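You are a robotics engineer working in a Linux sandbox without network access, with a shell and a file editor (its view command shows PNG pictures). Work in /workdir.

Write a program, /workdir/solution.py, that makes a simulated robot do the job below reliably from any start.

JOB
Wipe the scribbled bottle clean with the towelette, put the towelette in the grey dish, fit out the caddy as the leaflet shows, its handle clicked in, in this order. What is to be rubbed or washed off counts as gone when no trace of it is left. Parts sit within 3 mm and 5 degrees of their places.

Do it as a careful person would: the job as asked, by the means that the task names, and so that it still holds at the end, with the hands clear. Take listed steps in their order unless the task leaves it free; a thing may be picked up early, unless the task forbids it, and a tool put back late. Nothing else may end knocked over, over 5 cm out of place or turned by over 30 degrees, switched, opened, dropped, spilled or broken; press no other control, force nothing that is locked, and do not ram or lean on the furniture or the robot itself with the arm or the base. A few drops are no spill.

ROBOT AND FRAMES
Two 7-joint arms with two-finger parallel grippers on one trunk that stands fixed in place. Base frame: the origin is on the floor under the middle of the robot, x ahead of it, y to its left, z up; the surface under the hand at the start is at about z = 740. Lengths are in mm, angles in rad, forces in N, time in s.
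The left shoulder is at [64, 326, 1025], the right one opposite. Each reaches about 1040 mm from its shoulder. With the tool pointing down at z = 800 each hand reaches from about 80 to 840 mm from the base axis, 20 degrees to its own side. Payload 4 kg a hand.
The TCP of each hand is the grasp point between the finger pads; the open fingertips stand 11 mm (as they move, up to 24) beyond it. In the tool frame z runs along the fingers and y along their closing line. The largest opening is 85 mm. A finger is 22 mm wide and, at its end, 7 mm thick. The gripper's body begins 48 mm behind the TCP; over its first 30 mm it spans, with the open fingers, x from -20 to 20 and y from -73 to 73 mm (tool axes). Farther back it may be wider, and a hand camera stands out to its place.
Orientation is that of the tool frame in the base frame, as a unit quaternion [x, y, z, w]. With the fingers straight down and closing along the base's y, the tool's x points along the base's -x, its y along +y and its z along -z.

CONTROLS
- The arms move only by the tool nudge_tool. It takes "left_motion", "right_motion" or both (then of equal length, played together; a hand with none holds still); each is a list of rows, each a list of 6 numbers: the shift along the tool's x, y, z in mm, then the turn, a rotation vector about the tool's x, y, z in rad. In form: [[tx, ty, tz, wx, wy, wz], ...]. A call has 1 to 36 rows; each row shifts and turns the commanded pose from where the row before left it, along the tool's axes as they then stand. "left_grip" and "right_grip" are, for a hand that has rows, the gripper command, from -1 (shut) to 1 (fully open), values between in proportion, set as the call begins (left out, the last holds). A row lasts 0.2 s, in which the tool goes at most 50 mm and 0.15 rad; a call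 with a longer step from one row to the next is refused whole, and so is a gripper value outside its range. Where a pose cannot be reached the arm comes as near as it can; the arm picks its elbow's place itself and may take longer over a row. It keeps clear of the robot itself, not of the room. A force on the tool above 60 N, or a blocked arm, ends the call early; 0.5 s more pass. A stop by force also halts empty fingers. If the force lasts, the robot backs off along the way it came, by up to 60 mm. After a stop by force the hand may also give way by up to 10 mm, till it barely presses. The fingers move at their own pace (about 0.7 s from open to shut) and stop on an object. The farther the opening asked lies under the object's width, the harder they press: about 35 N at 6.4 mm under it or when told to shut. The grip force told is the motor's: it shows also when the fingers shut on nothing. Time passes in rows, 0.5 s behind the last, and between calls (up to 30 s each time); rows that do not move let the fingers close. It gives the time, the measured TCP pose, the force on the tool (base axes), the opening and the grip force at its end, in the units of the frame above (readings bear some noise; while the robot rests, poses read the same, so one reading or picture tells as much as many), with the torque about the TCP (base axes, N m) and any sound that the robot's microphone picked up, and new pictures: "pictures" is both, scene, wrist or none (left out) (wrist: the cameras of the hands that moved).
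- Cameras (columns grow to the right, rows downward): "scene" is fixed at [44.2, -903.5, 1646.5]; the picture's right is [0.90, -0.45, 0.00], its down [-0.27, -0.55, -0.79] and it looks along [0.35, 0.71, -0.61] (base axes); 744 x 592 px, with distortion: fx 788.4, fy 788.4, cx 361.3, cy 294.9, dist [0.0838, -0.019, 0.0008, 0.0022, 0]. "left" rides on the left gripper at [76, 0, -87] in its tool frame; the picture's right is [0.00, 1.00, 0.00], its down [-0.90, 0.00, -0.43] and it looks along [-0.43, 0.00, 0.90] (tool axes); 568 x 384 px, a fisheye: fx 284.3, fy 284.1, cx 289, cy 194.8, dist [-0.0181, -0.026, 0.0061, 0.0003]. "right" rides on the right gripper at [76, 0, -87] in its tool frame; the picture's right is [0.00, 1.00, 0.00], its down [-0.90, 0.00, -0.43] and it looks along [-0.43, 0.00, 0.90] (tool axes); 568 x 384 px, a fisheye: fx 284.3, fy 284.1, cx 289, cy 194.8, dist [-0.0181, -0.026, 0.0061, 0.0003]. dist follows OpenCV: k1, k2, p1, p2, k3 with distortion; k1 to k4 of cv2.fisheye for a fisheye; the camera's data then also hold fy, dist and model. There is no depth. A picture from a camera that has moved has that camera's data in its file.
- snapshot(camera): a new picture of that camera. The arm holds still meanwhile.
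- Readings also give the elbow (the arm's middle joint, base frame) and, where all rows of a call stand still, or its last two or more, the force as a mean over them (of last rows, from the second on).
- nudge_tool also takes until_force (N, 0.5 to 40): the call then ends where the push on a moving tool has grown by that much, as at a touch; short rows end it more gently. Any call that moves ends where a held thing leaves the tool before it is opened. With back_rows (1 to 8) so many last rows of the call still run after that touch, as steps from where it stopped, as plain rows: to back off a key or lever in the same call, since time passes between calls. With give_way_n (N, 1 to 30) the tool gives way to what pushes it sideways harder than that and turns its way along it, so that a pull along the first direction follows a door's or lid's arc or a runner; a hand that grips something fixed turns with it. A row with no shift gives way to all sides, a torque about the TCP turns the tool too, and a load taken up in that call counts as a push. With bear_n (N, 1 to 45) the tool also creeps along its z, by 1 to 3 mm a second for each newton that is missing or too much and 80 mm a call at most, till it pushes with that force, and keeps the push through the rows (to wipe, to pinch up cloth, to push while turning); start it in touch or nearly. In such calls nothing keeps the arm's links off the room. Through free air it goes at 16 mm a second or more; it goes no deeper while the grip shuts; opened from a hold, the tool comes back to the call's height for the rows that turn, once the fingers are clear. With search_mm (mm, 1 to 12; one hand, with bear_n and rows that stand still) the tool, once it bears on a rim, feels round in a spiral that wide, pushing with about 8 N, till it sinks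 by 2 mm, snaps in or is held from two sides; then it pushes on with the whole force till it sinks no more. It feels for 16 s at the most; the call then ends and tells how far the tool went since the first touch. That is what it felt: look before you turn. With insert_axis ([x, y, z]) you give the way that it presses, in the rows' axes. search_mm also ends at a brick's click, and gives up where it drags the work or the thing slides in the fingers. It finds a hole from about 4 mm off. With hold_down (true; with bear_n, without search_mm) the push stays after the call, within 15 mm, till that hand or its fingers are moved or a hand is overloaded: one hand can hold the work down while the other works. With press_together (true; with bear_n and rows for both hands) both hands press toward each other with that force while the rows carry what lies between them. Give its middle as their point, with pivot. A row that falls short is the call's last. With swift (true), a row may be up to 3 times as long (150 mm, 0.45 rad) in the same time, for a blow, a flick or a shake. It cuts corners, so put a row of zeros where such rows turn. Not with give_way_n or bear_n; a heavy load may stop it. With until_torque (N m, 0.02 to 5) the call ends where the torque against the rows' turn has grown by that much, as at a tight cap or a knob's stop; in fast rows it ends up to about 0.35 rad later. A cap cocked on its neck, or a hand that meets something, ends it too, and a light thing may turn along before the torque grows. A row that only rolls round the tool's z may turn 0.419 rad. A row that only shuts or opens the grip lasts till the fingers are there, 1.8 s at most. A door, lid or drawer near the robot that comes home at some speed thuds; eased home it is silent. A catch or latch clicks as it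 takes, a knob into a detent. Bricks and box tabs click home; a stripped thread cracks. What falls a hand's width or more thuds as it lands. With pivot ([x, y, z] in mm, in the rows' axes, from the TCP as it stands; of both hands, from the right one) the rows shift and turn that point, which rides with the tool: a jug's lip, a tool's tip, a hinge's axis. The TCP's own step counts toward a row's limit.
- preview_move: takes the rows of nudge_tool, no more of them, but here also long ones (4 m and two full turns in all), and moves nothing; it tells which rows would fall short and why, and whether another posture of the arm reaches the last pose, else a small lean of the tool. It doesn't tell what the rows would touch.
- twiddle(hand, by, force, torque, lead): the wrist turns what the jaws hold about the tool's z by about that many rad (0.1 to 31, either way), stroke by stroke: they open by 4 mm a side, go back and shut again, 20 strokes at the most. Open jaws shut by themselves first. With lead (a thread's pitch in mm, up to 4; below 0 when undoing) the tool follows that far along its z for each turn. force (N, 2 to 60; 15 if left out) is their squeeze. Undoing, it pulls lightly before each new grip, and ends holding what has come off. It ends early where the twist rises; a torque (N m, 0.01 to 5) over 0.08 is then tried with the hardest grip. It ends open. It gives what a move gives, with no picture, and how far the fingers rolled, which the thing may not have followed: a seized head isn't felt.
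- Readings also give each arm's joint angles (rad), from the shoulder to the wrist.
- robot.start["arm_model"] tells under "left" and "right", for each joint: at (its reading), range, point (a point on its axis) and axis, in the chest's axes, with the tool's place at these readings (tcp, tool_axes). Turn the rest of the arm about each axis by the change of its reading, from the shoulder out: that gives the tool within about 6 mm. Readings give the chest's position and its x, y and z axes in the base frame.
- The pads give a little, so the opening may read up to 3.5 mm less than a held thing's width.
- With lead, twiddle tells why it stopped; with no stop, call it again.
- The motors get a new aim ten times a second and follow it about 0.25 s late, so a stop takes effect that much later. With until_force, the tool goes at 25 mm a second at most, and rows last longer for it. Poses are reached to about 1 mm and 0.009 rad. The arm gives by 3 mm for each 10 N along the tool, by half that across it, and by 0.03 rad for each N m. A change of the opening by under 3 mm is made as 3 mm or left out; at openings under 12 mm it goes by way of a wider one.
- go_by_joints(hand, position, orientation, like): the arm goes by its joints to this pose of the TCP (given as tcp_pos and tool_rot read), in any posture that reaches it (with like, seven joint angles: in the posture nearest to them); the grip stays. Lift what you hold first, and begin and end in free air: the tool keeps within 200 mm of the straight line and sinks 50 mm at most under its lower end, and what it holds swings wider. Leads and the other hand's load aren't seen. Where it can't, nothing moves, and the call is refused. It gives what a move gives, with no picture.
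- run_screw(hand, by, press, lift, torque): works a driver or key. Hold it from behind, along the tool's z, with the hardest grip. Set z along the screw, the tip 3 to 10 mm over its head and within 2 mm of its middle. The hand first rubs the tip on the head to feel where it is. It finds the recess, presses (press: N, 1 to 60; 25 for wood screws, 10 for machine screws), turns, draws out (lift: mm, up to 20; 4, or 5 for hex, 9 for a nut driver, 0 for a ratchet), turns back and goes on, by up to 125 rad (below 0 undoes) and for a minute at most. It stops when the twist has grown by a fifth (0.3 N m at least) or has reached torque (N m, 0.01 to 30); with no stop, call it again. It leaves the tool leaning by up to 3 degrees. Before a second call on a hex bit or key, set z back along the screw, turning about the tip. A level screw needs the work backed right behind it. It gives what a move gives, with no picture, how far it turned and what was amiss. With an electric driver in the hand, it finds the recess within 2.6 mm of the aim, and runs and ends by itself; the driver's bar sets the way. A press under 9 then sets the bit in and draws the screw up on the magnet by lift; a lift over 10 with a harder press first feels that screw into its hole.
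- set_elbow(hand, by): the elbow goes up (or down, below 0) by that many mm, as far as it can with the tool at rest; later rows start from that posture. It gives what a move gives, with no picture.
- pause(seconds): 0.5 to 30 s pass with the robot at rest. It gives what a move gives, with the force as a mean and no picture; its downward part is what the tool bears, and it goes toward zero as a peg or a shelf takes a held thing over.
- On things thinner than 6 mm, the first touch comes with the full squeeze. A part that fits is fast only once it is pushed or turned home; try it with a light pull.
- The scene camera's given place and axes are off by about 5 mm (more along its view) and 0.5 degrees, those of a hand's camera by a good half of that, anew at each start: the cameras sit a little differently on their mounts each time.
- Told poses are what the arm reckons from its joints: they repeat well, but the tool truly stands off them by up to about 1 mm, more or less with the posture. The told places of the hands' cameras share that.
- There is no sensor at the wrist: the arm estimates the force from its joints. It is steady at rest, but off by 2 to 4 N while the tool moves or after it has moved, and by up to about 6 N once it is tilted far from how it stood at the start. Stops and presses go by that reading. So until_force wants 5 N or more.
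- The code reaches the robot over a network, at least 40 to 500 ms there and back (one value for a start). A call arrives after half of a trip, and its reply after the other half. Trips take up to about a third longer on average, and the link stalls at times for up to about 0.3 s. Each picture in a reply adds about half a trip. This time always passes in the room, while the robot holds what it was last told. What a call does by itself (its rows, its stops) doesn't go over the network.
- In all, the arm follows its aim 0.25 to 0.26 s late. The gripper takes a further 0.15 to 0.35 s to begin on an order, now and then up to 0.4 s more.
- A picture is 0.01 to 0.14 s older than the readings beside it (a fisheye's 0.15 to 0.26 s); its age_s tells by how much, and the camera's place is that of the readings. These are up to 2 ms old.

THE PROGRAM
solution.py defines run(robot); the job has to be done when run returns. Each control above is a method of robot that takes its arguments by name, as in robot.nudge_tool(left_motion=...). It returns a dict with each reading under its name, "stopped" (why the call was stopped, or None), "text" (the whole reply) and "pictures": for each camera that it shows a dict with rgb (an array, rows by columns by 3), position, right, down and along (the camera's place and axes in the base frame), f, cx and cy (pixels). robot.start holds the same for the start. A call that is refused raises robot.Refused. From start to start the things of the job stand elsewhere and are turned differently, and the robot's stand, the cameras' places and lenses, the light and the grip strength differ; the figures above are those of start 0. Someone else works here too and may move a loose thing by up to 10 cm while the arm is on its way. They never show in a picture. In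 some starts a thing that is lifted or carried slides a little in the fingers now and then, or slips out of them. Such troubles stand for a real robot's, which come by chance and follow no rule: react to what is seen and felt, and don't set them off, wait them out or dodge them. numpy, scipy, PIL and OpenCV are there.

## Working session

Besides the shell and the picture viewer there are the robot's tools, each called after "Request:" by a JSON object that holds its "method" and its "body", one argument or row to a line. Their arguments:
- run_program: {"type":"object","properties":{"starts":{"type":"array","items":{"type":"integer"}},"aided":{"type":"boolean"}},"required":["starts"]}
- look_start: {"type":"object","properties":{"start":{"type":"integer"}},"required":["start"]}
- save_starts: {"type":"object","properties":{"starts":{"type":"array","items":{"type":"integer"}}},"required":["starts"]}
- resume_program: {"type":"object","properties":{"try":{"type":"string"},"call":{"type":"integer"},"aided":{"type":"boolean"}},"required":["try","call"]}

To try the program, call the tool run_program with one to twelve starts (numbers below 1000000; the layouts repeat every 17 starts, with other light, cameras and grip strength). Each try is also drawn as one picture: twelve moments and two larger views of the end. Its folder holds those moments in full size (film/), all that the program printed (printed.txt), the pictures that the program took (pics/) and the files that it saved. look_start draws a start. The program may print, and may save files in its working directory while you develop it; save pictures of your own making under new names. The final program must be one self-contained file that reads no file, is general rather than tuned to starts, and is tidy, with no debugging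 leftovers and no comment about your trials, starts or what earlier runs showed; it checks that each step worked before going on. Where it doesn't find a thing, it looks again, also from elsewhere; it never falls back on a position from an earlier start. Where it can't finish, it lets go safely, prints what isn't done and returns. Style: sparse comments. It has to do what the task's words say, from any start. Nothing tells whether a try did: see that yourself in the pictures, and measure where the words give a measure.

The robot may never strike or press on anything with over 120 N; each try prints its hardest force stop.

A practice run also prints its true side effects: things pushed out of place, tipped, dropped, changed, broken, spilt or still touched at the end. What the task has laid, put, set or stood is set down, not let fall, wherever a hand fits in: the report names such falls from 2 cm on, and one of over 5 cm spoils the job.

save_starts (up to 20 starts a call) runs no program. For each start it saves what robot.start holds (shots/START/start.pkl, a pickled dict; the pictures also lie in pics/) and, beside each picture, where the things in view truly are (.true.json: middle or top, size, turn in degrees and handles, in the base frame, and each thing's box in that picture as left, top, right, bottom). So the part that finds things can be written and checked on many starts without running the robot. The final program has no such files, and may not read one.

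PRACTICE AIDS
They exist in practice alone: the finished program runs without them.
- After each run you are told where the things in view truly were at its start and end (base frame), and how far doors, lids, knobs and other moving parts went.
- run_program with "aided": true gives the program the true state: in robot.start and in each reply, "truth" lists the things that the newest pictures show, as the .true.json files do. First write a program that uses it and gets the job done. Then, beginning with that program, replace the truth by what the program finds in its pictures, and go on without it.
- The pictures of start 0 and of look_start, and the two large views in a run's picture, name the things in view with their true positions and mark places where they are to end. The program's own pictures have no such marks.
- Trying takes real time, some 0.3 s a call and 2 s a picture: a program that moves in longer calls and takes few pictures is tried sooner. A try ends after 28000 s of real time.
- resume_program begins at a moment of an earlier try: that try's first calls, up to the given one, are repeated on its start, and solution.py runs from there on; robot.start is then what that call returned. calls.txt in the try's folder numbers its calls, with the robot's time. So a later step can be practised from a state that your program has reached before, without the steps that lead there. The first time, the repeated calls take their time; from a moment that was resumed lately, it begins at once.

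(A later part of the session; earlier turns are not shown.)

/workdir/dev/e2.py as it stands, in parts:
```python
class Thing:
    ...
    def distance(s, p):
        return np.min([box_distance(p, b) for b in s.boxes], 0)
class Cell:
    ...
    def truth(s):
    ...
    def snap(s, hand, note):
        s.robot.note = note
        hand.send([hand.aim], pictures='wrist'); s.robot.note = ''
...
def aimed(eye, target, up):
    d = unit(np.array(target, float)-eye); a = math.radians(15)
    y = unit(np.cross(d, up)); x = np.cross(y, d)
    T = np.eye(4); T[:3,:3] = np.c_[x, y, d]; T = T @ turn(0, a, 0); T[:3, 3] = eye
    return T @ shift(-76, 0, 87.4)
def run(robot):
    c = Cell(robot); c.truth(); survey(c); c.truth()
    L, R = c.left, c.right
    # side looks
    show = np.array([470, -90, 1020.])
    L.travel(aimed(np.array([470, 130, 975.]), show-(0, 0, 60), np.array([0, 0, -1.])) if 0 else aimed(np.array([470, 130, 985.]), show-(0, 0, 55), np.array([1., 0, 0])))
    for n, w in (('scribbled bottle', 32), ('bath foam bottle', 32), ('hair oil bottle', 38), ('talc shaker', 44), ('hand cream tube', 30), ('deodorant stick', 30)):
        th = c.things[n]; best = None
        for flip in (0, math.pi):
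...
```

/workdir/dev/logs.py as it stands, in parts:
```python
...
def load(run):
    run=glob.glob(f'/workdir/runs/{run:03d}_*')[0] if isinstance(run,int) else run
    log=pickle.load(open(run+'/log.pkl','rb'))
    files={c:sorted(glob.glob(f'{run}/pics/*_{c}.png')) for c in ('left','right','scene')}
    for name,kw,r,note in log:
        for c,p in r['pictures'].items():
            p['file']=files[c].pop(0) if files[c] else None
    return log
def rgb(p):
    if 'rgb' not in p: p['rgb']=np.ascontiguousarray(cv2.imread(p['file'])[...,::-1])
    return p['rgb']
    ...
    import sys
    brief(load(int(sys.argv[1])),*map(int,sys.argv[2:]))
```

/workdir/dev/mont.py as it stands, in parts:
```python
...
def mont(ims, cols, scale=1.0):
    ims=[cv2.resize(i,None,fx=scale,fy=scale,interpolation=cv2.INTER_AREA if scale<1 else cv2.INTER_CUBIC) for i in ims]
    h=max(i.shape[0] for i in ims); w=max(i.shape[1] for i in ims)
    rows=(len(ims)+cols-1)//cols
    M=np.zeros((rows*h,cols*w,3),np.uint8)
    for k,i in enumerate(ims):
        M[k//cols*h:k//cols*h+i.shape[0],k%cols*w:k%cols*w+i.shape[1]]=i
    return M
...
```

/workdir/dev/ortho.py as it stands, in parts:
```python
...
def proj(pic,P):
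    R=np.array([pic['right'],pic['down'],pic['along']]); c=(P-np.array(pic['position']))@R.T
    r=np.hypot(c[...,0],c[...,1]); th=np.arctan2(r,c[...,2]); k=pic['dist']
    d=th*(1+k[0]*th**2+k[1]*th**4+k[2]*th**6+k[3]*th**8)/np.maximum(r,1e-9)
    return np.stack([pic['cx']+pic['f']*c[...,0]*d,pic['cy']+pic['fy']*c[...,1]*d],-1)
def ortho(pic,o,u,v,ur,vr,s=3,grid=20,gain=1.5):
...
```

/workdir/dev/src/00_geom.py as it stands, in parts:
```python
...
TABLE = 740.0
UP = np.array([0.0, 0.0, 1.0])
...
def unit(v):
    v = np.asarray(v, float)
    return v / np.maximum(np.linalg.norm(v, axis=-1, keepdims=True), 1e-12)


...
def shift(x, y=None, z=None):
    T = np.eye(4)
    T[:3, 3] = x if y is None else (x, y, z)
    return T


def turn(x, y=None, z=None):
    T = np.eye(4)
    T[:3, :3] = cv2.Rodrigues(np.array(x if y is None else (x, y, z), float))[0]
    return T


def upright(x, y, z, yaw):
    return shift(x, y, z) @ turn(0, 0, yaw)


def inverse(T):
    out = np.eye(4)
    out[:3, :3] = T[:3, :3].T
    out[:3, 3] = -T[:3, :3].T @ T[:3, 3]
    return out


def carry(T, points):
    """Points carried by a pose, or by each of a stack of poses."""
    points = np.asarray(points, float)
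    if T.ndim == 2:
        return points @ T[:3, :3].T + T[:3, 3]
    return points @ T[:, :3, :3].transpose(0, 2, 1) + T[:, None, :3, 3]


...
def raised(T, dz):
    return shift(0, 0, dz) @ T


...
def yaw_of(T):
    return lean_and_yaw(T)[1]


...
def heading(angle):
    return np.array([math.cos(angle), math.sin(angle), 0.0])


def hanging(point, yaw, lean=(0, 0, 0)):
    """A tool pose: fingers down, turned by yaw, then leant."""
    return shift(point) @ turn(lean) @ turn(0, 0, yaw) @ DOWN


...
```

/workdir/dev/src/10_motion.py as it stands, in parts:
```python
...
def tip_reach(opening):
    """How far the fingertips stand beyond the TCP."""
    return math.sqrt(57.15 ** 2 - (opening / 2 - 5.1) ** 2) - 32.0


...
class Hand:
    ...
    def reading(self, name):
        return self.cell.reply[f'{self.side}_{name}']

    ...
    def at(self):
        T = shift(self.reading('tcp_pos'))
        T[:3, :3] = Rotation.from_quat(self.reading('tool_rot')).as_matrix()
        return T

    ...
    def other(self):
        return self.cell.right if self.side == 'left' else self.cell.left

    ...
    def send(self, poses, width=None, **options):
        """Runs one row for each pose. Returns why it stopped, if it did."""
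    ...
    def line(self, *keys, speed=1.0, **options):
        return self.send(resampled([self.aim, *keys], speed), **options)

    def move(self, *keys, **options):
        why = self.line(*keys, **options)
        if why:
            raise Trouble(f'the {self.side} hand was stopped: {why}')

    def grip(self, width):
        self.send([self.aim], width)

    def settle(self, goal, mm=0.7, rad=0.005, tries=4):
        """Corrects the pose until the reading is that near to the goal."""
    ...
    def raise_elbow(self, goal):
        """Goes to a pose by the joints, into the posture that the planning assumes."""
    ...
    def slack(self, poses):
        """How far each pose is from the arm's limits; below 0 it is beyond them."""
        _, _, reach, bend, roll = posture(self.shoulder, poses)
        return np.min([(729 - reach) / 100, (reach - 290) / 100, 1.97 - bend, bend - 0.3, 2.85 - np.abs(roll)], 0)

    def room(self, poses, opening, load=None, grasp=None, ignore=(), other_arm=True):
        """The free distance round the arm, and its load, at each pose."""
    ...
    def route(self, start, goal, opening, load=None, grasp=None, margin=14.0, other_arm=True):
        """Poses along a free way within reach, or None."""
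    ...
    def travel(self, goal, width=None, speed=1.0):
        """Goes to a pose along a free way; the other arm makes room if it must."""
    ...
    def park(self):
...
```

```bash
cd /workdir; cut -c1-260 runs/00[78]*/out.txt
```

```text
scribbled bottle slack 0.5706906254392143
 closed 28.4 30.1 [0.2 1.3 0.9]
 lifted [-0.4  1.1 -2.4]
 truth [{'name': 'scribbled bottle', 'centre': [470.0, -91.0, 957.0], 'size': [54.0, 32.0, 132.0], 'yaw': 90.0, 'tilt': 1, 'foot_top_z': [890.0, 1023.0]}] [ 469.6  -90.2 1019.8] 90.3241619614083
bath foam bottle slack 0.5008425413698441
 closed 29.2 29.9 [0.2 1.1 1.7]
 lifted [-0.4 -0.5 -3.2]
 truth [{'name': 'bath foam bottle', 'centre': [470.0, -89.0, 959.0], 'size': [56.0, 32.0, 126.0], 'yaw': 90.0, 'tilt': 0, 'foot_top_z': [896.0, 1022.0]}] [ 469.6  -89.9 1019.8] 90.3241619614083
hair oil bottle slack 0.71024252640753
 closed 22.4 29.9 [-0.8  1.6  6.4]
 lifted [ 0.1 -0.6 -9. ]
 truth [{'name': 'hair oil bottle', 'centre': [470.0, -89.0, 954.0], 'size': [38.0, 38.0, 128.0], 'yaw': 90.0, 'tilt': 0, 'foot_top_z': [890.0, 1019.0]}] [ 469.5  -90.3 1019.8] 89.83791869503706
talc shaker slack 0.19467076169118172
 closed 43.6 29.3 [0.3 0.5 0. ]
 lifted [-0.3  0.4 -1.4]
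 truth [{'name': 'talc shaker', 'centre': [470.0, -91.0, 966.0], 'size': [44.0, 44.0, 114.0], 'yaw': -90.0, 'tilt': 0, 'foot_top_z': [909.0, 1023.0]}] [ 469.1  -90.1 1019.6] -89.59508451556361
hand cream tube slack 0.7062559627763527
 closed 12.0 29.7 [-0.4  1.3  0.8]
 lifted [ 0.3 -0.6 -1.9]
 truth [{'name': 'hand cream tube', 'centre': [469.0, -90.0, 963.0], 'size': [50.0, 33.0, 120.0], 'yaw': 89.0, 'tilt': 1, 'foot_top_z': [903.0, 1023.0]}] [ 469.5  -89.9 1019.6] 90.08098342045852
deodorant stick slack 0.3890718847185028
 closed 30.0 29.8 [-0.3  0.5  0.3]
 lifted [-0.3  0.3 -1.3]
 truth [{'name': 'deodorant stick', 'centre': [469.0, -91.0, 967.0], 'size': [50.0, 30.0, 112.0], 'yaw': 90.0, 'tilt': 0, 'foot_top_z': [911.0, 1023.0]}] [ 468.9  -90.  1019.8] 90.16208130496295
short divider0 slack 0.6419896191732832
 closed 3.2 25.5 [ 0.2 -2.2  1.2]
 lifted [ 1.   3.4 -1.2]
 truth [{'name': 'short divider', 'centre': [470.0, 119.0, 992.0], 'size': [139.0, 3.0, 76.0], 'yaw': 180.0, 'tilt': 0, 'foot_top_z': [954.0, 1030.0]}, {'name': 'short divider', 'centre': [636.0, 428.0, 783.0], 'size': [139.0, 3.0, 76.0], 'yaw': -106.0, 'tilt'
 back None [-0.4  0.2  0.1] [ 1.1 -1.   0.7]
long divider slack 0.7090525463667732
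 closed 3.2 25.5 [-2.2 -0.5  7.8]
 lifted [ 3.6 -0.6 -5. ]
 truth [{'name': 'long divider', 'centre': [469.0, 120.0, 986.0], 'size': [227.0, 3.0, 76.0], 'yaw': 180.0, 'tilt': 0, 'foot_top_z': [947.0, 1024.0]}] [ 470.   120.6 1039.3]
 back None [0.1 0.5 5.8] [-3.   1.6  8.2]
Traceback (most recent call last):
  File "solution.py", line 538, in run
    _run(r)
    ~~~~^^^
  File "solution.py", line 509, in run
    L.move(raised(T, 70), speed=.6)
    ~~~~~~^^^^^^^^^^^^^^^^^^^^^^^^^
  File "solution.py", line 258, in move
    raise Trouble(f'the {self.side} hand was stopped: {why}')
<run_path>.Trouble: the left hand was stopped: fell short
scribbled bottle slack 0.5001005734112836
 closed 28.0 40.9 [-0.6  0.8  0.7]
 lifted [ 0.3 -0.8 -2.6]
 truth [{'name': 'scribbled bottle', 'centre': [471.0, -89.0, 957.0], 'size': [54.0, 32.0, 132.0], 'yaw': 90.0, 'tilt': 0, 'foot_top_z': [891.0, 1023.0]}] [ 469.9  -89.6 1020. ] 90.16208130496294
bath foam bottle slack 0.36894420580832227
 closed 28.8 40.2 [-0.4  0.   6.7]
 lifted [-1.   0.9 -2.1]
 truth [{'name': 'bath foam bottle', 'centre': [474.0, -88.0, 958.0], 'size': [56.0, 32.0, 126.0], 'yaw': 91.0, 'tilt': 3, 'foot_top_z': [894.0, 1022.0]}] [ 470.9  -90.  1019.8] 90.16208130496295
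hair oil bottle slack 0.6896601323700142
 closed 22.0 40.7 [-2.4 -0.3  6.3]
 lifted [ 1.6  1.  -8. ]
 truth [{'name': 'hair oil bottle', 'centre': [472.0, -88.0, 955.0], 'size': [38.0, 38.0, 128.0], 'yaw': -91.0, 'tilt': 0, 'foot_top_z': [891.0, 1019.0]}] [ 471.1  -90.1 1020.3] -90.0
talc shaker slack 0.5196629330586495
 closed 43.6 40.6 [-1.6  0.4  0.3]
 lifted [ 1.  -0.8 -2.3]
 TROUBLE the right hand was stopped: stopped in row 6 (right hand): the held thing left the tool; the commanded pose is now the measured one
[{'name': 'talc shaker', 'centre': [612.0, 38.0, 762.0], 'size': [44.0, 44.0, 114.0], 'yaw': 171.0, 'tilt': 90, 'foot_top_z': [735.0, 789.0]}]
hand cream tube slack 0.5545915354889117
 closed 10.8 40.6 [-0.6  0.6 -0.6]
 lifted [ 0.3 -1.1 -0.5]
 truth [{'name': 'hand cream tube', 'centre': [471.0, -89.0, 963.0], 'size': [50.0, 33.0, 120.0], 'yaw': -91.0, 'tilt': 1, 'foot_top_z': [903.0, 1023.0]}] [ 470.1  -90.1 1019.8] -89.83791869503705
deodorant stick slack 0.10025732229753885
 closed 30.0 40.6 [ 0.3 -0.4  1.4]
 lifted [-1.3  0.1 -1. ]
 TROUBLE the right hand was stopped: stopped in row 18 (right hand): the held thing left the tool; the commanded pose is now the measured one
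[{'name': 'deodorant stick', 'centre': [431.0, -165.0, 796.0], 'size': [50.0, 30.0, 112.0], 'yaw': -161.0, 'tilt': 0, 'foot_top_z': [740.0, 852.0]}]
short divider0 slack 0.5393291464824288
 closed 2.8 35.5 [-1.2  0.9  1.5]
 lifted [ 1.9  0.9 -3.3]
 truth [{'name': 'short divider', 'centre': [472.0, 119.0, 992.0], 'size': [139.0, 3.0, 76.0], 'yaw': 180.0, 'tilt': 1, 'foot_top_z': [953.0, 1031.0]}, {'name': 'short divider', 'centre': [582.0, 461.0, 783.0], 'size': [139.0, 3.0, 76.0], 'yaw': -94.0, 'tilt':
 back stopped in row 3 (left hand): the force on the tool changed by as much as was asked; the commanded pose now lies on the row's line, as far along as the tool got [ 1.4 -0.4 19.1] [0.9 1.5 0.1]
long divider slack 0.7068444022059779
 closed 3.2 36.1 [-3.1  2.1  7.6]
 lifted [ 3.9 -1.1 -8.2]
 TROUBLE the left hand was stopped: stopped in row 14 (left hand): the held thing left the tool; the commanded pose is now the measured one
carrying handle slack 0.5882822481427765
 closed 17.6 40.8 [ 1.2  1.  -2.5]
 lifted [-1.   0.2  0.4]
 truth [{'name': 'carrying handle', 'centre': [470.0, 120.0, 970.0], 'size': [263.0, 18.0, 139.0], 'yaw': 180.0, 'tilt': 0, 'foot_top_z': [900.0, 1039.0]}] [ 469.6  120.2 1039.7]
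 back None [-0.6  0.3  0.6] [1.  0.7 0.7]
done
```

```bash
cd /workdir; sed -i "s|run=glob.glob(f'/workdir/runs/{run:03d}_\*')\[0\] if isinstance(run,int) else run|run=glob.glob(f'/workdir/runs/{run:03d}_*')[0] if isinstance(run,int) else glob.glob('/workdir/runs/*'+run)[0] if '/' not in run else run|; s|brief(load(int(sys.argv\[1\]))|brief(load(sys.argv[1])|" dev/logs.py; python3 dev/logs.py 007_start7 | grep -B3 "held thing" | cut -c1-150; python3 dev/logs.py 007_start5 | tail -16 | cut -c1-150; python3 - <<'E'
import sys; sys.path.insert(0,'/workdir/dev')
from logs import *; from mont import mont; from ortho import *
log=load('007_start5')
ims=[]
for name,kw,r,note in log:
    if note.startswith('side') and 'left' in r['pictures'] and ('-180' in note or '-90' in note):
        p=r['pictures']['left']; rgb(p)
        ims.append(ortho(p,r['right_tcp_pos'],(1,0,0),(0,0,-1),(-37,37),(-15,140),4,10,1.6))
cv2.imwrite('/workdir/out/a.png',mont(ims[1::2]+ims[0::2],6))
E
```

```text
82 nudge r 1 {'right_grip': -1.0} t 168.6 [651.9, -64.3, 851.6] F [-1.6, 0.4, 0.3] w 43.6 40.6   
83 nudge r 1 {'pictures': 'wrist'} t 169.4 [651.9, -64.3, 851.6] F [-1.6, 0.5, 0.2] w 43.6 40.3  closed talc shaker 
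84 nudge r 3 {} t 170.7 [651.9, -64.4, 881.4] F [-0.6, -0.3, -2.1] w 43.6 40.5   
85 nudge r 20 {} t 172.5 [627.5, -68.1, 977.8] F [-0.9, 0.4, -0.3] w 18.0 1.7 stopped in row 6 (right hand): the held thing left the tool; the comma  
--
112 nudge r 1 {'right_grip': -1.0} t 217.5 [308.1, -227.6, 848.7] F [0.3, -0.4, 1.4] w 30.0 40.6   
113 nudge r 1 {'pictures': 'wrist'} t 218.3 [308.1, -227.6, 848.7] F [0.3, -0.5, 1.5] w 30.0 40.7  closed deodorant stick 
114 nudge r 3 {} t 219.6 [308.3, -227.6, 879.0] F [-1.0, -0.4, 0.5] w 30.0 40.5   
115 nudge r 25 {} t 223.6 [437.2, -149.5, 998.3] F [0.0, 0.4, -0.7] w 0.0 28.7 stopped in row 18 (right hand): the held thing left the tool; the comm 
--
146 nudge l 1 {'left_grip': -1.0} t 278.8 [622.1, 459.1, 836.2] F [-3.1, 2.1, 7.6] w 3.2 36.1   
147 nudge l 1 {'pictures': 'wrist'} t 279.6 [622.1, 459.2, 836.2] F [-3.1, 2.1, 7.9] w 3.2 36.2  closed long divider 
148 nudge l 3 {} t 280.9 [621.7, 457.8, 870.6] F [0.8, 1.0, -0.3] w 2.8 35.5   
149 nudge l 25 {} t 284.1 [490.1, 241.7, 1000.9] F [2.3, 0.8, 0.1] w 0.0 32.6 stopped in row 14 (left hand): the held thing left the tool; the comma  
152 nudge l 1 {'pictures': 'wrist'} t 296.1 [674.9, 416.7, 901.0] F [-1.7, -1.6, 0.8] w 85.2 0.0  hover long divider 
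153 nudge l 1 {'left_grip': -0.53} t 297.7 [675.3, 417.1, 901.0] F [1.3, -3.6, 0.8] w 20.0 0.1   
154 nudge l 5 {} t 299.3 [674.7, 418.9, 834.6] F [-1.9, -0.7, 6.7] w 20.0 0.1   
155 nudge l 1 {'pictures': 'wrist'} t 300.1 [674.7, 418.9, 834.5] F [-1.6, -0.7, 6.5] w 20.0 0.1  at long divider 
156 nudge l 1 {'left_grip': -1.0} t 301.6 [675.6, 418.6, 836.5] F [-2.2, -0.5, 7.8] w 3.2 25.5   
157 nudge l 1 {'pictures': 'wrist'} t 302.4 [675.4, 418.6, 836.5] F [-2.6, -1.0, 5.3] w 3.2 25.4  closed long divider 
158 nudge l 3 {} t 303.7 [674.6, 417.4, 870.0] F [1.0, -1.6, 0.3] w 2.8 25.2   
159 nudge l 23 {} t 308.9 [469.9, 119.9, 1039.7] F [0.5, -1.4, -0.2] w 2.8 24.7   
160 nudge r 1 {'pictures': 'wrist'} t 309.7 [418.4, -26.5, 1000.2] F [-2.1, 3.4, -2.4] w 44.0 0.0  side long divider 90 
161 nudge l 14 {} t 313.2 [469.8, 120.4, 1040.0] F [-0.3, -1.1, 0.2] w 2.8 24.2   
162 nudge r 1 {'pictures': 'wrist'} t 314.0 [418.4, -26.5, 1000.2] F [-1.9, 3.6, -2.2] w 44.0 0.2  side long divider 180 
163 nudge l 12 {} t 317.1 [675.2, 418.1, 870.1] F [-0.6, -2.6, -0.7] w 2.8 24.9   
164 nudge l 1 {} t 317.9 [674.9, 416.8, 870.7] F [1.1, -0.7, 1.0] w 2.8 25.1   
165 nudge l 3 {'until_force': 10} t 320.1 [675.1, 417.5, 836.8] F [-3.0, 1.6, 8.2] w 3.2 25.1   
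166 nudge l 1 {'left_grip': -0.53} t 322.2 [675.2, 417.6, 838.4] F [0.6, -0.7, 3.0] w 20.0 0.1   
167 nudge l 4 {} t 323.6 [675.7, 415.9, 894.3] F [0.7, -1.6, -0.2] w 20.0 0.2   
```

View /workdir/out/a.png

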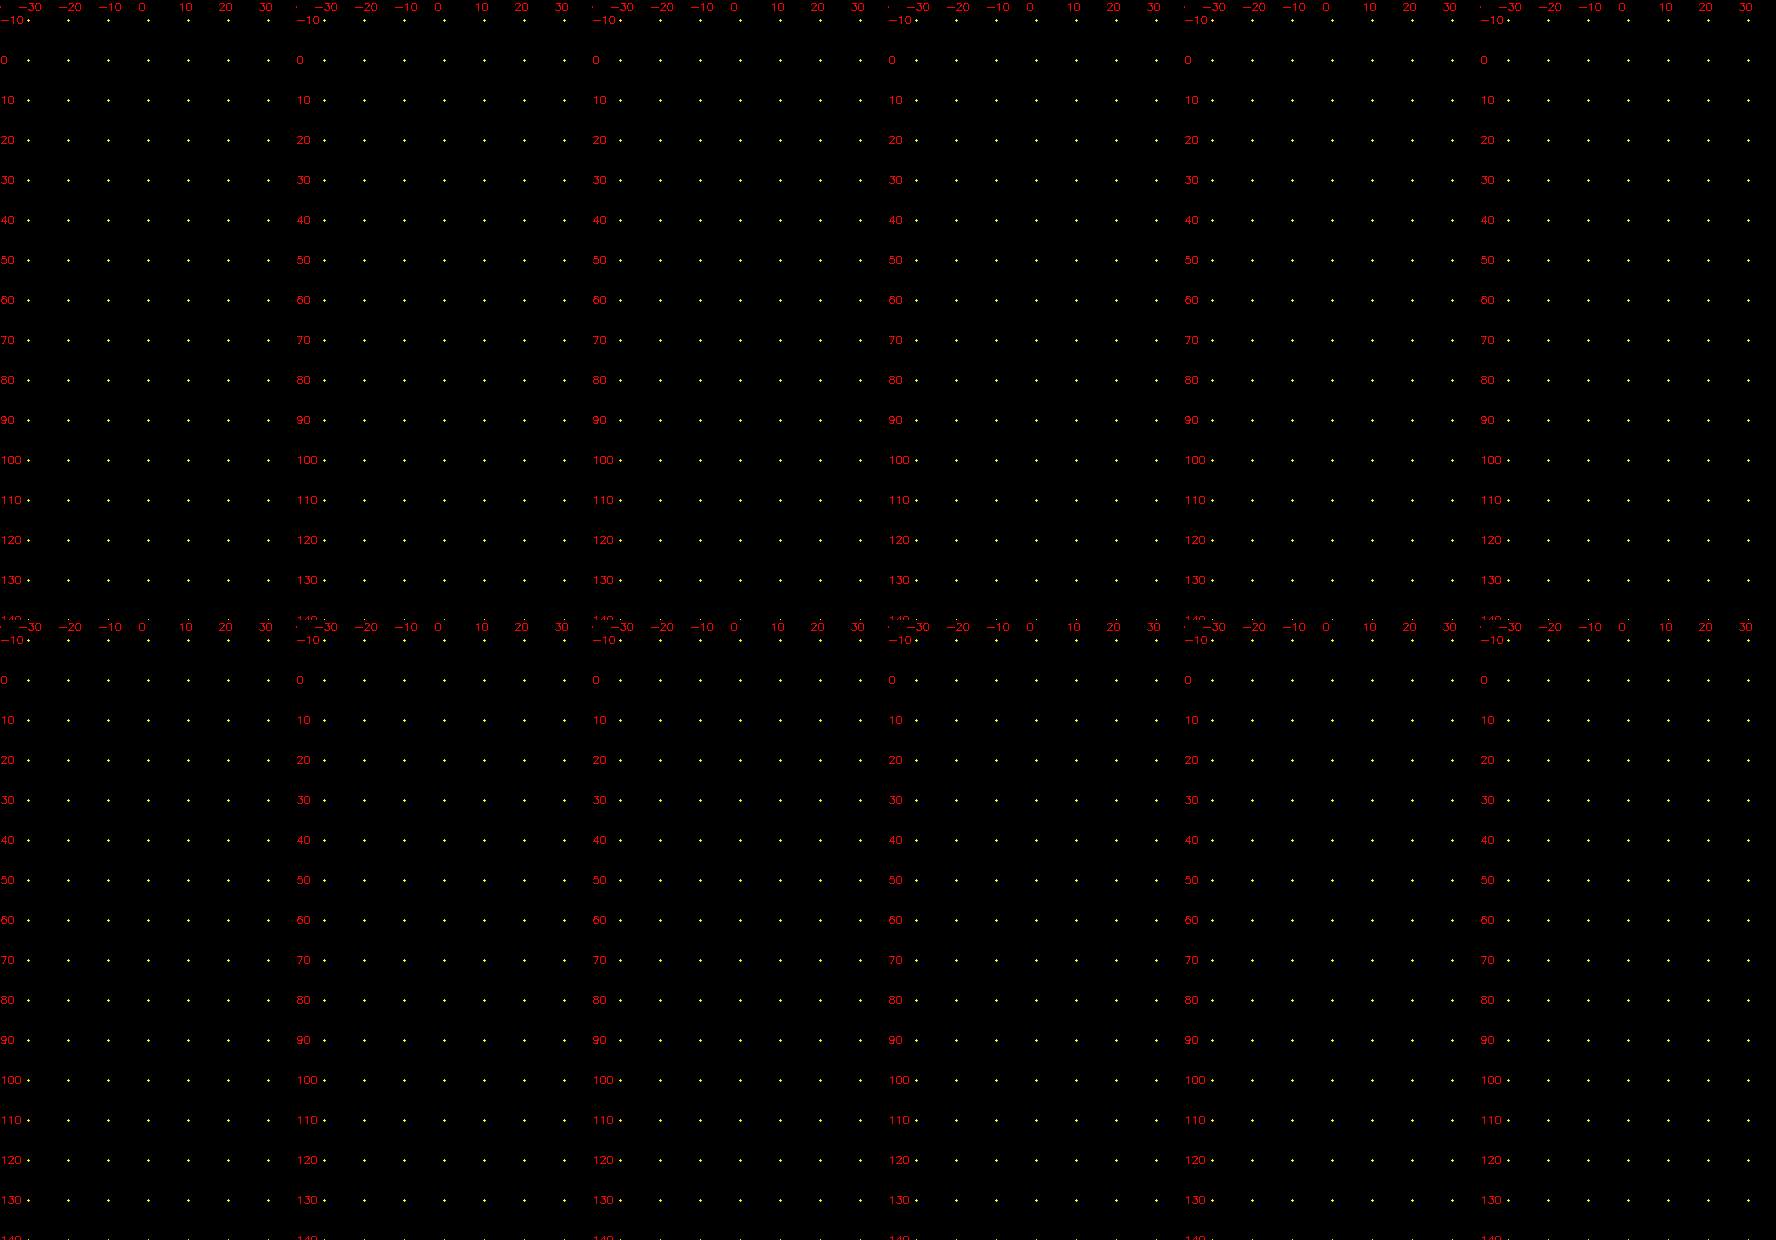

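```bash
cd /workdir
python3 - <<'E'
import sys; sys.path.insert(0,'/workdir/dev')
from logs import *; from mont import mont; from ortho import *
log=load('007_start5')
for name,kw,r,note in log:
    if note.startswith('side'):
        p=r['pictures']['left']; print(p, rgb(p).mean(), r['right_tcp_pos'], proj(p,np.array(r['right_tcp_pos']))); break
E
```

```text
{'position': array([ 448.8,  385.9, 1157.7]), 'right': array([-0.9706, -0.2409, -0.0014]), 'down': array([-0.2179,  0.8754,  0.4315]), 'along': array([-0.1028,  0.4191, -0.9021]), 'f': 284.3, 'cx': 289.0, 'cy': 194.8, 'fy': 284.1, 'dist': array([-0.0181, -0.026 ,  0.0061,  0.0003]), 'model': 'fisheye', 'age_s': 0.189, 'file': '/workdir/runs/007_start5/pics/043_left.png', 'rgb': array([[[0, 1, 1],
        [1, 0, 1],
        [3, 3, 4],
        ...,
        [0, 0, 0],
        [0, 0, 0],
        [0, 1, 0]],

       [[0, 0, 0],
        [0, 0, 0],
        [0, 0, 0],
        ...,
        [0, 0, 0],
        [1, 1, 2],
        [3, 2, 1]],

       [[0, 0, 0],
        [1, 2, 1],
        [2, 1, 1],
        ...,
        [0, 0, 0],
        [0, 0, 1],
        [2, 1, 2]],

       ...,

       [[3, 1, 2],
        [1, 0, 1],
        [0, 0, 1],
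        ...,
        [2, 0, 2],
        [0, 0, 0],
        [0, 0, 0]],

       [[2, 0, 3],
        [2, 2, 2],
        [1, 0, 0],
        ...,
        [1, 1, 0],
        [2, 2, 2],
        [1, 1, 1]],

       [[2, 6, 4],
        [0, 3, 0],
        [2, 3, 0],
        ...,
        [4, 5, 3],
        [1, 0, 1],
        [2, 3, 3]]], shape=(384, 568, 3), dtype=uint8)} 58.00924754254695 [469.8, -89.9, 1020.3] [ 374.32003487 -238.93034099]
```

```bash
cd /workdir; python3 - <<'E'
s=open('dev/e2.py').read()
head=s[:s.index('def run(robot):')]
open('dev/aid.py','w').write(head)
E
cat > dev/e3.py <<'E'
def tr(c, n): return [(t['centre'], t.get('yaw'), t.get('tilt'), t.get('foot_top_z', t.get('top_z'))) for t in c.reply['truth'] if t['name'][:6] == n[:6] and 'centre' in t]
def pick_best(hand, th, gs):
    return max(gs, key=lambda g: hand.slack(np.array([th.pose @ g, raised(th.pose @ g, 60)])).min())
def wipe(c):
    L, R = c.left, c.right
    cl = [t for t in c.reply['truth'] if t['name'] == 'towelette'][0]['centre']
    T = hanging((cl[0], cl[1], TABLE+tip_reach(50)+3), math.radians(180))
    L.travel(raised(T, 130), width=50); c.snap(L, 'cloth')
    L.move(T); f0 = L.force
    L.send([L.aim]*5, bear_n=6); print('bear', L.at[:3, 3], L.force-f0)
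    L.send([L.aim]*6, width=0, bear_n=6); print('shut', L.at[:3, 3], L.force-f0, L.opening, L.reading('finger_force'))
    L.move(raised(L.aim, 120), speed=.6); c.snap(L, 'cloth up'); print(L.opening, tr(c, 'towelette'))
    L.park()
    th = c.things['scribbled bottle']
    g = hanging((0, 0, 88), math.pi/2); T = th.pose @ g
    print('slack', R.slack(T[None]), R.room(T[None], 68, ignore=[th]))
    R.travel(raised(T, 90), width=68); R.move(T, speed=.5); R.grip(0); print('held', R.opening); c.snap(R, 'held')
    R.load, R.grasp = th, g
    R.move(raised(T, 20), speed=.4)
    be, ga = math.radians(-110), math.radians(20)
    z = np.array([math.cos(be)*math.cos(ga), math.sin(be)*math.cos(ga), math.sin(ga)]); y = -unit(UP-z*z[2])
    B = np.eye(4); B[:3, :3] = np.c_[np.cross(y, z), y, z]; B[:3, 3] = (cl[0]+10, cl[1]-20, 880); B = B @ shift(0, 0, -66)
    print('station', R.slack((B @ g)[None]), R.room((B @ g)[None], 54, th, g))
    R.travel(B @ g); c.snap(R, 'station'); print(tr(c, 'scribbled'))
    def W(x, zz, h):
        M = np.eye(4); M[:3, :3] = np.c_[(0, 0, -1), (-1, 0, 0), (0, 1, 0)]; M[:3, 3] = (x, -16-tip_reach(3)-h, zz)
        return B @ M
    way = L.route(L.aim, W(0, 70, 110), 3, other_arm=False); L.move(*way); c.snap(L, 'look')
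    def look(tag):
        L.move(W(0, 65, 100), speed=.6); L.move(W(0, 125, 100), speed=.6); c.snap(L, 'face '+tag); c.snap(R, 'face '+tag); L.move(W(0, 65, 100), speed=.6); print(tr(c, 'scribbled'), tr(c, 'towel'), L.opening)
    look('0')
    for k, force in enumerate((4, 7)):
        L.move(W(0, 65, 15), speed=.4); f0 = L.force; r0 = R.force
        print(L.line(W(0, 65, -6), until_force=5), carry(inverse(B), L.at[:3, 3]), L.force-f0, R.force-r0); c.snap(R, 'touch')
        h = -carry(inverse(B), L.at[:3, 3])[1]-16-tip_reach(3)
        for x in (-10, 0, 10):
            h = -carry(inverse(B), L.aim[:3, 3])[1]-16-tip_reach(3)
            keys = [W(x, zz, h) for zz in (95, 40, 95, 40, 65)]
            print(L.line(*keys, speed=.3, bear_n=force), carry(inverse(B), L.at[:3, 3]), L.force-f0, R.force-r0, L.opening)
        c.snap(R, 'rubbed'); look(str(k+1))
def fit(c):
    L, R = c.left, c.right
    cad = c.things['toiletry caddy']
    for n, G in (('long divider', shift(0, 0, 3)), ('short divider1', upright(38, 0, 3, math.pi/2)), ('short divider0', upright(-38, 0, 3, math.pi/2))):
        th = c.things[n]
        g = pick_best(L, th, [hanging((0, 0, 62+tip_reach(35)), a) for a in (math.pi/2, -math.pi/2)]); T = th.pose @ g
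        L.travel(raised(T, 90), width=50); c.snap(L, 'hover '+n)
        L.move(T, speed=.4); c.snap(L, 'at '+n); L.grip(0); print(n, 'closed', L.opening, L.reading('finger_force'), L.force); c.snap(L, 'closed '+n)
        L.load, L.grasp = th, g
        L.move(raised(T, 30), speed=.3)
        P = max([cad.pose @ G @ turn(0, 0, a) @ g for a in (0, math.pi)], key=lambda P: L.slack(P[None])[0])
        L.travel(raised(P, 85)); L.settle(raised(P, 85)); c.snap(L, 'over '+n); f0 = L.force; print(tr(c, n))
        for dz in (60, 45, 25, 10, 0, -4):
            why = L.line(raised(P, dz), speed=.3, until_force=8); print('  ', dz, why and why[:40], L.at[:3, 3]-P[:3, 3], L.force-f0, c.reply.get('sound'))
            if dz == 45: c.snap(L, 'entering '+n)
            if why: break
        L.send([L.aim]*6, bear_n=15); print('   bear', L.at[:3, 3]-P[:3, 3], L.force-f0)
        L.grip(50); L.load = None; L.move(raised(L.aim, 90), speed=.6); c.snap(L, 'placed '+n); print(tr(c, n), tr(c, 'toiletry'))
        th.pose = cad.pose @ G
    n = 'carrying handle'; th = c.things[n]
    g = pick_best(L, th, [hanging((0, 0, 136), a) for a in (0, math.pi)]); T = th.pose @ g
    L.travel(raised(T, 70), width=40); c.snap(L, 'hover '+n); L.move(T, speed=.4); L.grip(0); print(n, L.opening)
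    L.load, L.grasp = th, g; L.move(raised(T, 30), speed=.3)
    P = max([cad.pose @ upright(0, 0, 70, a) @ g for a in (0, math.pi)], key=lambda P: L.slack(P[None])[0])
    L.move(*L.route(L.aim, raised(P, 95), 18, th, g)); L.move(raised(P, 8)); L.settle(raised(P, 8)); c.snap(L, 'over '+n); print(tr(c, n))
    cen = cad.pose[:3, 3]
    R.travel(aimed(cen+(-230, -120, 190), cen+(0, 0, 110), UP)); c.snap(R, 'watch'); f0 = L.force
    for dz in (-5, -10, -15, -20, -25, -30, -40):
        why = L.line(raised(P, dz), speed=.3, until_force=8); print('  ', dz, why and why[:40], L.at[:3, 3]-P[:3, 3], L.force-f0)
        if why: break
    c.snap(R, 'watch')
    for f in (10, 20, 30, 40):
        L.send([L.aim]*6, bear_n=f); print('   bear', f, L.at[:3, 3]-P[:3, 3], L.force-f0, [l for l in c.reply['text'].split('\n') if 'click' in l or 'sound' in l])
    c.snap(R, 'watch'); print(tr(c, n), tr(c, 'toiletry'))
    L.grip(40); L.load = None; L.move(raised(L.aim, 70), speed=.6); c.snap(L, 'done'); c.snap(R, 'watch'); print(tr(c, n), tr(c, 'toiletry'))
def sides(c):
    R = c.right
    for n in ('scribbled bottle', 'bath foam bottle', 'hair oil bottle', 'talc shaker', 'hand cream tube', 'deodorant stick'):
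        th = c.things[n]; tgt = th.pose[:3, 3]+(0, 0, 70); y0 = yaw_of(th.pose)
        for group in ((-90, 90), (0, 180)):
            done = False
            for el in (15, 25, 35, 45):
                for a in group:
                    d = heading(y0+math.radians(a))*math.cos(math.radians(el))+UP*math.sin(math.radians(el)); eye = tgt+210*d
                    seg = tgt+np.linspace(40, 200, 17)[:, None]*d
                    if min(o.distance(carry(inverse(o.pose), seg)).min() for o in c.things.values() if o is not th) < 30: continue
                    for hand in (c.right, c.left):
                        for up in (np.cross(d, UP), -np.cross(d, UP), UP, -UP):
                            T = aimed(eye, tgt, up)
                            if done or hand.slack(T[None])[0] < .05 or hand.room(T[None], 85, other_arm=False)[0] < 15: continue
                            try:
                                hand.other.park(); hand.travel(T); c.snap(hand, f'side {n} {a} {el}'); done = True
                            except Trouble as e: print(e)
def run(robot):
    c = Cell(robot); c.truth(); x = round(robot.start['right_tcp_pos'][1])
    c.left.raise_elbow(c.left.rest); c.right.raise_elbow(c.right.rest)
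    c.right.travel(hanging((550, -100, 1085), -1.57)); c.snap(c.right, 'survey'); c.truth(); c.right.park(); c.snap(c.left, 'survey'); c.truth()
    if abs(x+25) < 3: wipe(c)
    elif abs(x+16) < 3: fit(c)
    else: sides(c)
E
cat dev/src/00_geom.py dev/src/10_motion.py dev/aid.py dev/e3.py dev/hook.py > solution.py
```

```text
(no output)
```

Request:
{"method": "run_program", "body": {
  "starts": [5,0,16],
  "aided": true
}}

```text
start 5: the program ran to its end; ended at 59 s after 19 calls; force stops 0; side effects: cd purple is still touched; cd wipe is still touched; picture: runs/008_start5/film.png
truly, at the start (base frame, mm): towelette middle [403.0, 119.0, 745.0], its own corners [[344.0, 192.0, 740.0], [337.0, 63.0, 741.0], [461.0, 51.0, 742.0], [469.0, 187.0, 740.0]], 92% lying open; scribbled bottle middle [391.0, -4.0, 806.0], turned -172.0 degrees; grey dish top [413.0, 390.0, 743.0], turned -90.0 degrees; toiletry caddy middle [553.0, 110.0, 775.0], turned -88.0 degrees; long divider middle [675.0, 417.0, 783.0], turned -106.0 degrees; short divider middle [598.0, 439.0, 783.0], turned -106.0 degrees; short divider middle [636.0, 428.0, 783.0], turned -106.0 degrees; bath foam bottle middle [492.0, -353.0, 803.0], turned -165.0 degrees; hair oil bottle middle [596.0, -87.0, 804.0], turned -102.0 degrees; talc shaker middle [697.0, -86.0, 797.0], turned 7.0 degrees; hand cream tube middle [607.0, -268.0, 800.0], turned -154.0 degrees; deodorant stick middle [419.0, -182.0, 796.0], turned -137.0 degrees; carrying handle middle [713.0, 406.0, 815.0], turned -106.0 degrees; grey dish middle [413.0, 390.0, 751.0], turned -90.0 degrees; divider stand middle [655.0, 423.0, 752.0], turned -106.0 degrees
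truly, at the end (base frame, mm): towelette middle [428.0, 462.0, 1032.0], its own corners [[375.0, 435.0, 1001.0], [395.0, 406.0, 1004.0], [476.0, 499.0, 993.0], [443.0, 528.0, 1007.0]], 31% lying open; scribbled bottle middle [391.0, -3.0, 826.0], turned -172.0 degrees; grey dish top [413.0, 390.0, 743.0], turned -90.0 degrees; toiletry caddy middle [553.0, 110.0, 775.0], turned -88.0 degrees; long divider middle [675.0, 417.0, 783.0], turned -106.0 degrees; short divider middle [598.0, 439.0, 783.0], turned -106.0 degrees; short divider middle [636.0, 428.0, 783.0], turned -106.0 degrees; hair oil bottle middle [596.0, -87.0, 804.0], turned -102.0 degrees; talc shaker middle [697.0, -86.0, 797.0], turned 7.0 degrees; hand cream tube middle [607.0, -268.0, 800.0], turned -154.0 degrees; deodorant stick middle [419.0, -182.0, 796.0], turned -137.0 degrees; carrying handle middle [713.0, 406.0, 815.0], turned -106.0 degrees; grey dish middle [413.0, 390.0, 751.0], turned -90.0 degrees; divider stand middle [655.0, 423.0, 752.0], turned -106.0 degrees; rack post middle [518.0, 782.0, 795.0], turned 90.0 degrees; corner cap middle [460.0, 782.0, 764.0], turned 90.0 degrees
real 192 cpu 1     raise Trouble(f'no free way for the {self.side} hand')
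<run_path>.Trouble: no free way for the right hand

start 0: the program ran to its end; ended at 62 s after 26 calls; force stops 0; side effects: none; picture: runs/008_start0/film.png
truly, at the start (base frame, mm): towelette middle [353.0, 119.0, 745.0], its own corners [[294.0, 192.0, 740.0], [287.0, 63.0, 741.0], [411.0, 51.0, 742.0], [419.0, 187.0, 740.0]], 92% lying open; scribbled bottle middle [676.0, 154.0, 806.0], turned -114.0 degrees; grey dish top [363.0, 390.0, 743.0], turned -90.0 degrees; toiletry caddy middle [552.0, 113.0, 775.0], turned -87.0 degrees; long divider middle [600.0, 413.0, 783.0], turned -82.0 degrees; short divider middle [521.0, 402.0, 783.0], turned -82.0 degrees; short divider middle [561.0, 407.0, 783.0], turned -82.0 degrees; bath foam bottle middle [361.0, -162.0, 803.0], turned 156.0 degrees; hair oil bottle middle [583.0, -138.0, 804.0], turned 59.0 degrees; talc shaker middle [360.0, 5.0, 797.0], turned 10.0 degrees; hand cream tube middle [515.0, -319.0, 800.0], turned 124.0 degrees; deodorant stick middle [333.0, -277.0, 796.0], turned 79.0 degrees; carrying handle middle [640.0, 419.0, 815.0], turned -82.0 degrees; grey dish middle [363.0, 390.0, 751.0], turned -90.0 degrees; divider stand middle [581.0, 410.0, 752.0], turned -82.0 degrees
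truly, at the end (base frame, mm): towelette middle [353.0, 119.0, 745.0], its own corners [[294.0, 192.0, 740.0], [287.0, 63.0, 741.0], [411.0, 51.0, 742.0], [419.0, 187.0, 740.0]], 92% lying open; scribbled bottle middle [676.0, 154.0, 806.0], turned -114.0 degrees; grey dish top [363.0, 390.0, 743.0], turned -90.0 degrees; toiletry caddy middle [554.0, 113.0, 775.0], turned -87.0 degrees; long divider middle [554.0, 112.0, 782.0], turned -87.0 degrees; short divider middle [521.0, 402.0, 783.0], turned -82.0 degrees; short divider middle [561.0, 407.0, 783.0], turned -82.0 degrees; bath foam bottle middle [361.0, -162.0, 803.0], turned 156.0 degrees; hair oil bottle middle [583.0, -138.0, 804.0], turned 59.0 degrees; talc shaker middle [360.0, 5.0, 797.0], turned 10.0 degrees; hand cream tube middle [515.0, -319.0, 800.0], turned 124.0 degrees; deodorant stick middle [333.0, -277.0, 796.0], turned 79.0 degrees; carrying handle middle [640.0, 419.0, 815.0], turned -82.0 degrees; leaflet middle [825.0, 98.0, 873.0], turned -89.0 degrees; divider stand middle [581.0, 410.0, 752.0], turned -82.0 degrees; orange miniature middle [537.0, -620.0, 779.0], turned -90.0 degrees
real 110 cpu 1     raise Trouble(f'the {self.side} hand was stopped: {why}')
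<run_path>.Trouble: the left hand was stopped: fell short

start 16: the program ran to its end; ended at 154 s after 39 calls; force stops 0; side effects: none; picture: runs/008_start16/film.png
truly, at the start (base frame, mm): towelette middle [403.0, 19.0, 745.0], its own corners [[344.0, 92.0, 740.0], [337.0, -37.0, 741.0], [461.0, -49.0, 742.0], [469.0, 87.0, 740.0]], 92% lying open; scribbled bottle middle [405.0, -305.0, 806.0], turned 35.0 degrees; grey dish top [413.0, 290.0, 743.0], turned -90.0 degrees; toiletry caddy middle [601.0, 6.0, 775.0], turned 64.0 degrees; long divider middle [602.0, 339.0, 783.0], turned -92.0 degrees; short divider middle [522.0, 342.0, 783.0], turned -92.0 degrees; short divider middle [562.0, 340.0, 783.0], turned -92.0 degrees; bath foam bottle middle [493.0, -196.0, 803.0], turned -70.0 degrees; hair oil bottle middle [688.0, -250.0, 804.0], turned -34.0 degrees; talc shaker middle [528.0, -377.0, 797.0], turned -122.0 degrees; hand cream tube middle [385.0, -390.0, 800.0], turned -65.0 degrees; deodorant stick middle [775.0, -407.0, 796.0], turned -70.0 degrees; carrying handle middle [642.0, 338.0, 815.0], turned -92.0 degrees; grey dish middle [413.0, 290.0, 751.0], turned -90.0 degrees; divider stand middle [582.0, 340.0, 752.0], turned -92.0 degrees
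truly, at the end (base frame, mm): towelette middle [403.0, 19.0, 745.0], its own corners [[344.0, 92.0, 740.0], [337.0, -37.0, 741.0], [461.0, -49.0, 742.0], [469.0, 87.0, 740.0]], 92% lying open; scribbled bottle middle [405.0, -305.0, 806.0], turned 35.0 degrees; grey dish top [413.0, 290.0, 743.0], turned -90.0 degrees; toiletry caddy middle [601.0, 6.0, 775.0], turned 64.0 degrees; long divider middle [602.0, 339.0, 783.0], turned -92.0 degrees; short divider middle [522.0, 342.0, 783.0], turned -92.0 degrees; short divider middle [562.0, 340.0, 783.0], turned -92.0 degrees; bath foam bottle middle [493.0, -196.0, 803.0], turned -70.0 degrees; hair oil bottle middle [688.0, -250.0, 804.0], turned -34.0 degrees; talc shaker middle [528.0, -377.0, 797.0], turned -122.0 degrees; hand cream tube middle [385.0, -390.0, 800.0], turned -65.0 degrees; deodorant stick middle [775.0, -407.0, 796.0], turned -70.0 degrees; carrying handle middle [642.0, 338.0, 815.0], turned -92.0 degrees; leaflet middle [869.0, -95.0, 873.0], turned -89.0 degrees; grey dish middle [413.0, 290.0, 751.0], turned -90.0 degrees; divider stand middle [582.0, 340.0, 752.0], turned -92.0 degrees
real 206 cpu 2 no free way for the right hand
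no free way for the right hand
```

```bash
cd /workdir; cut -c1-230 runs/008*/out.txt
```

```text
long divider closed 37.1 34.3 [-0.1  1.8  3.1]
[([553.0, 113.0, 858.0], -87.0, 0, [820.0, 896.0])]
   60 None [ 0.1  -0.1  59.41] [-0.2 -0.4 -0.2] None
   45 None [-0.2  -0.4  44.11] [-0.8 -1.7  2.6] None
   25 None [-0.5  -0.1  24.31] [ 1.9 -2.2  0.2] None
   10 None [ 0.   -0.1   9.51] [-0.7 -1.3  1.7] None
   0 stopped in row 1 (left hand): the force  [ 0.6  -0.4   8.71] [-0.3 -1.3  3.4] None
   bear [ 0.9  -0.4   8.61] [-2.6 -0.6 14.4]
Traceback (most recent call last):
  File "solution.py", line 586, in run
    _run(r)
    ~~~~^^^
  File "solution.py", line 557, in run
    elif abs(x+16) < 3: fit(c)
                        ~~~^^^
  File "solution.py", line 516, in fit
    L.grip(50); L.load = None; L.move(raised(L.aim, 90), speed=.6); c.snap(L, 'placed '+n); print(tr(c, n), tr(c, 'toiletry'))
                               ~~~~~~^^^^^^^^^^^^^^^^^^^^^^^^^^^^^
  File "solution.py", line 258, in move
    raise Trouble(f'the {self.side} hand was stopped: {why}')
<run_path>.Trouble: the left hand was stopped: fell short
no free way for the right hand
no free way for the right hand
no free way for the right hand
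the left hand was stopped: fell short
no free way for the right hand
no free way for the right hand
bear [403.1 119.1 761.1] [-3.6  0.3  6. ]
shut [404.  118.4 764.1] [-3.2 -2.4  5.3] 2.0 29.9
2.0 [([403.0, 122.0, 847.0], None, None, 885.0)]
slack [0.46] [47.1]
held 52.4
station [-0.22] [50.02]
Traceback (most recent call last):
  File "solution.py", line 586, in run
    _run(r)
    ~~~~^^^
  File "solution.py", line 556, in run
    if abs(x+25) < 3: wipe(c)
                      ~~~~^^^
  File "solution.py", line 482, in wipe
    R.travel(B @ g); c.snap(R, 'station'); print(tr(c, 'scribbled'))
    ~~~~~~~~^^^^^^^
  File "solution.py", line 383, in travel
    raise Trouble(f'no free way for the {self.side} hand')
<run_path>.Trouble: no free way for the right hand
```

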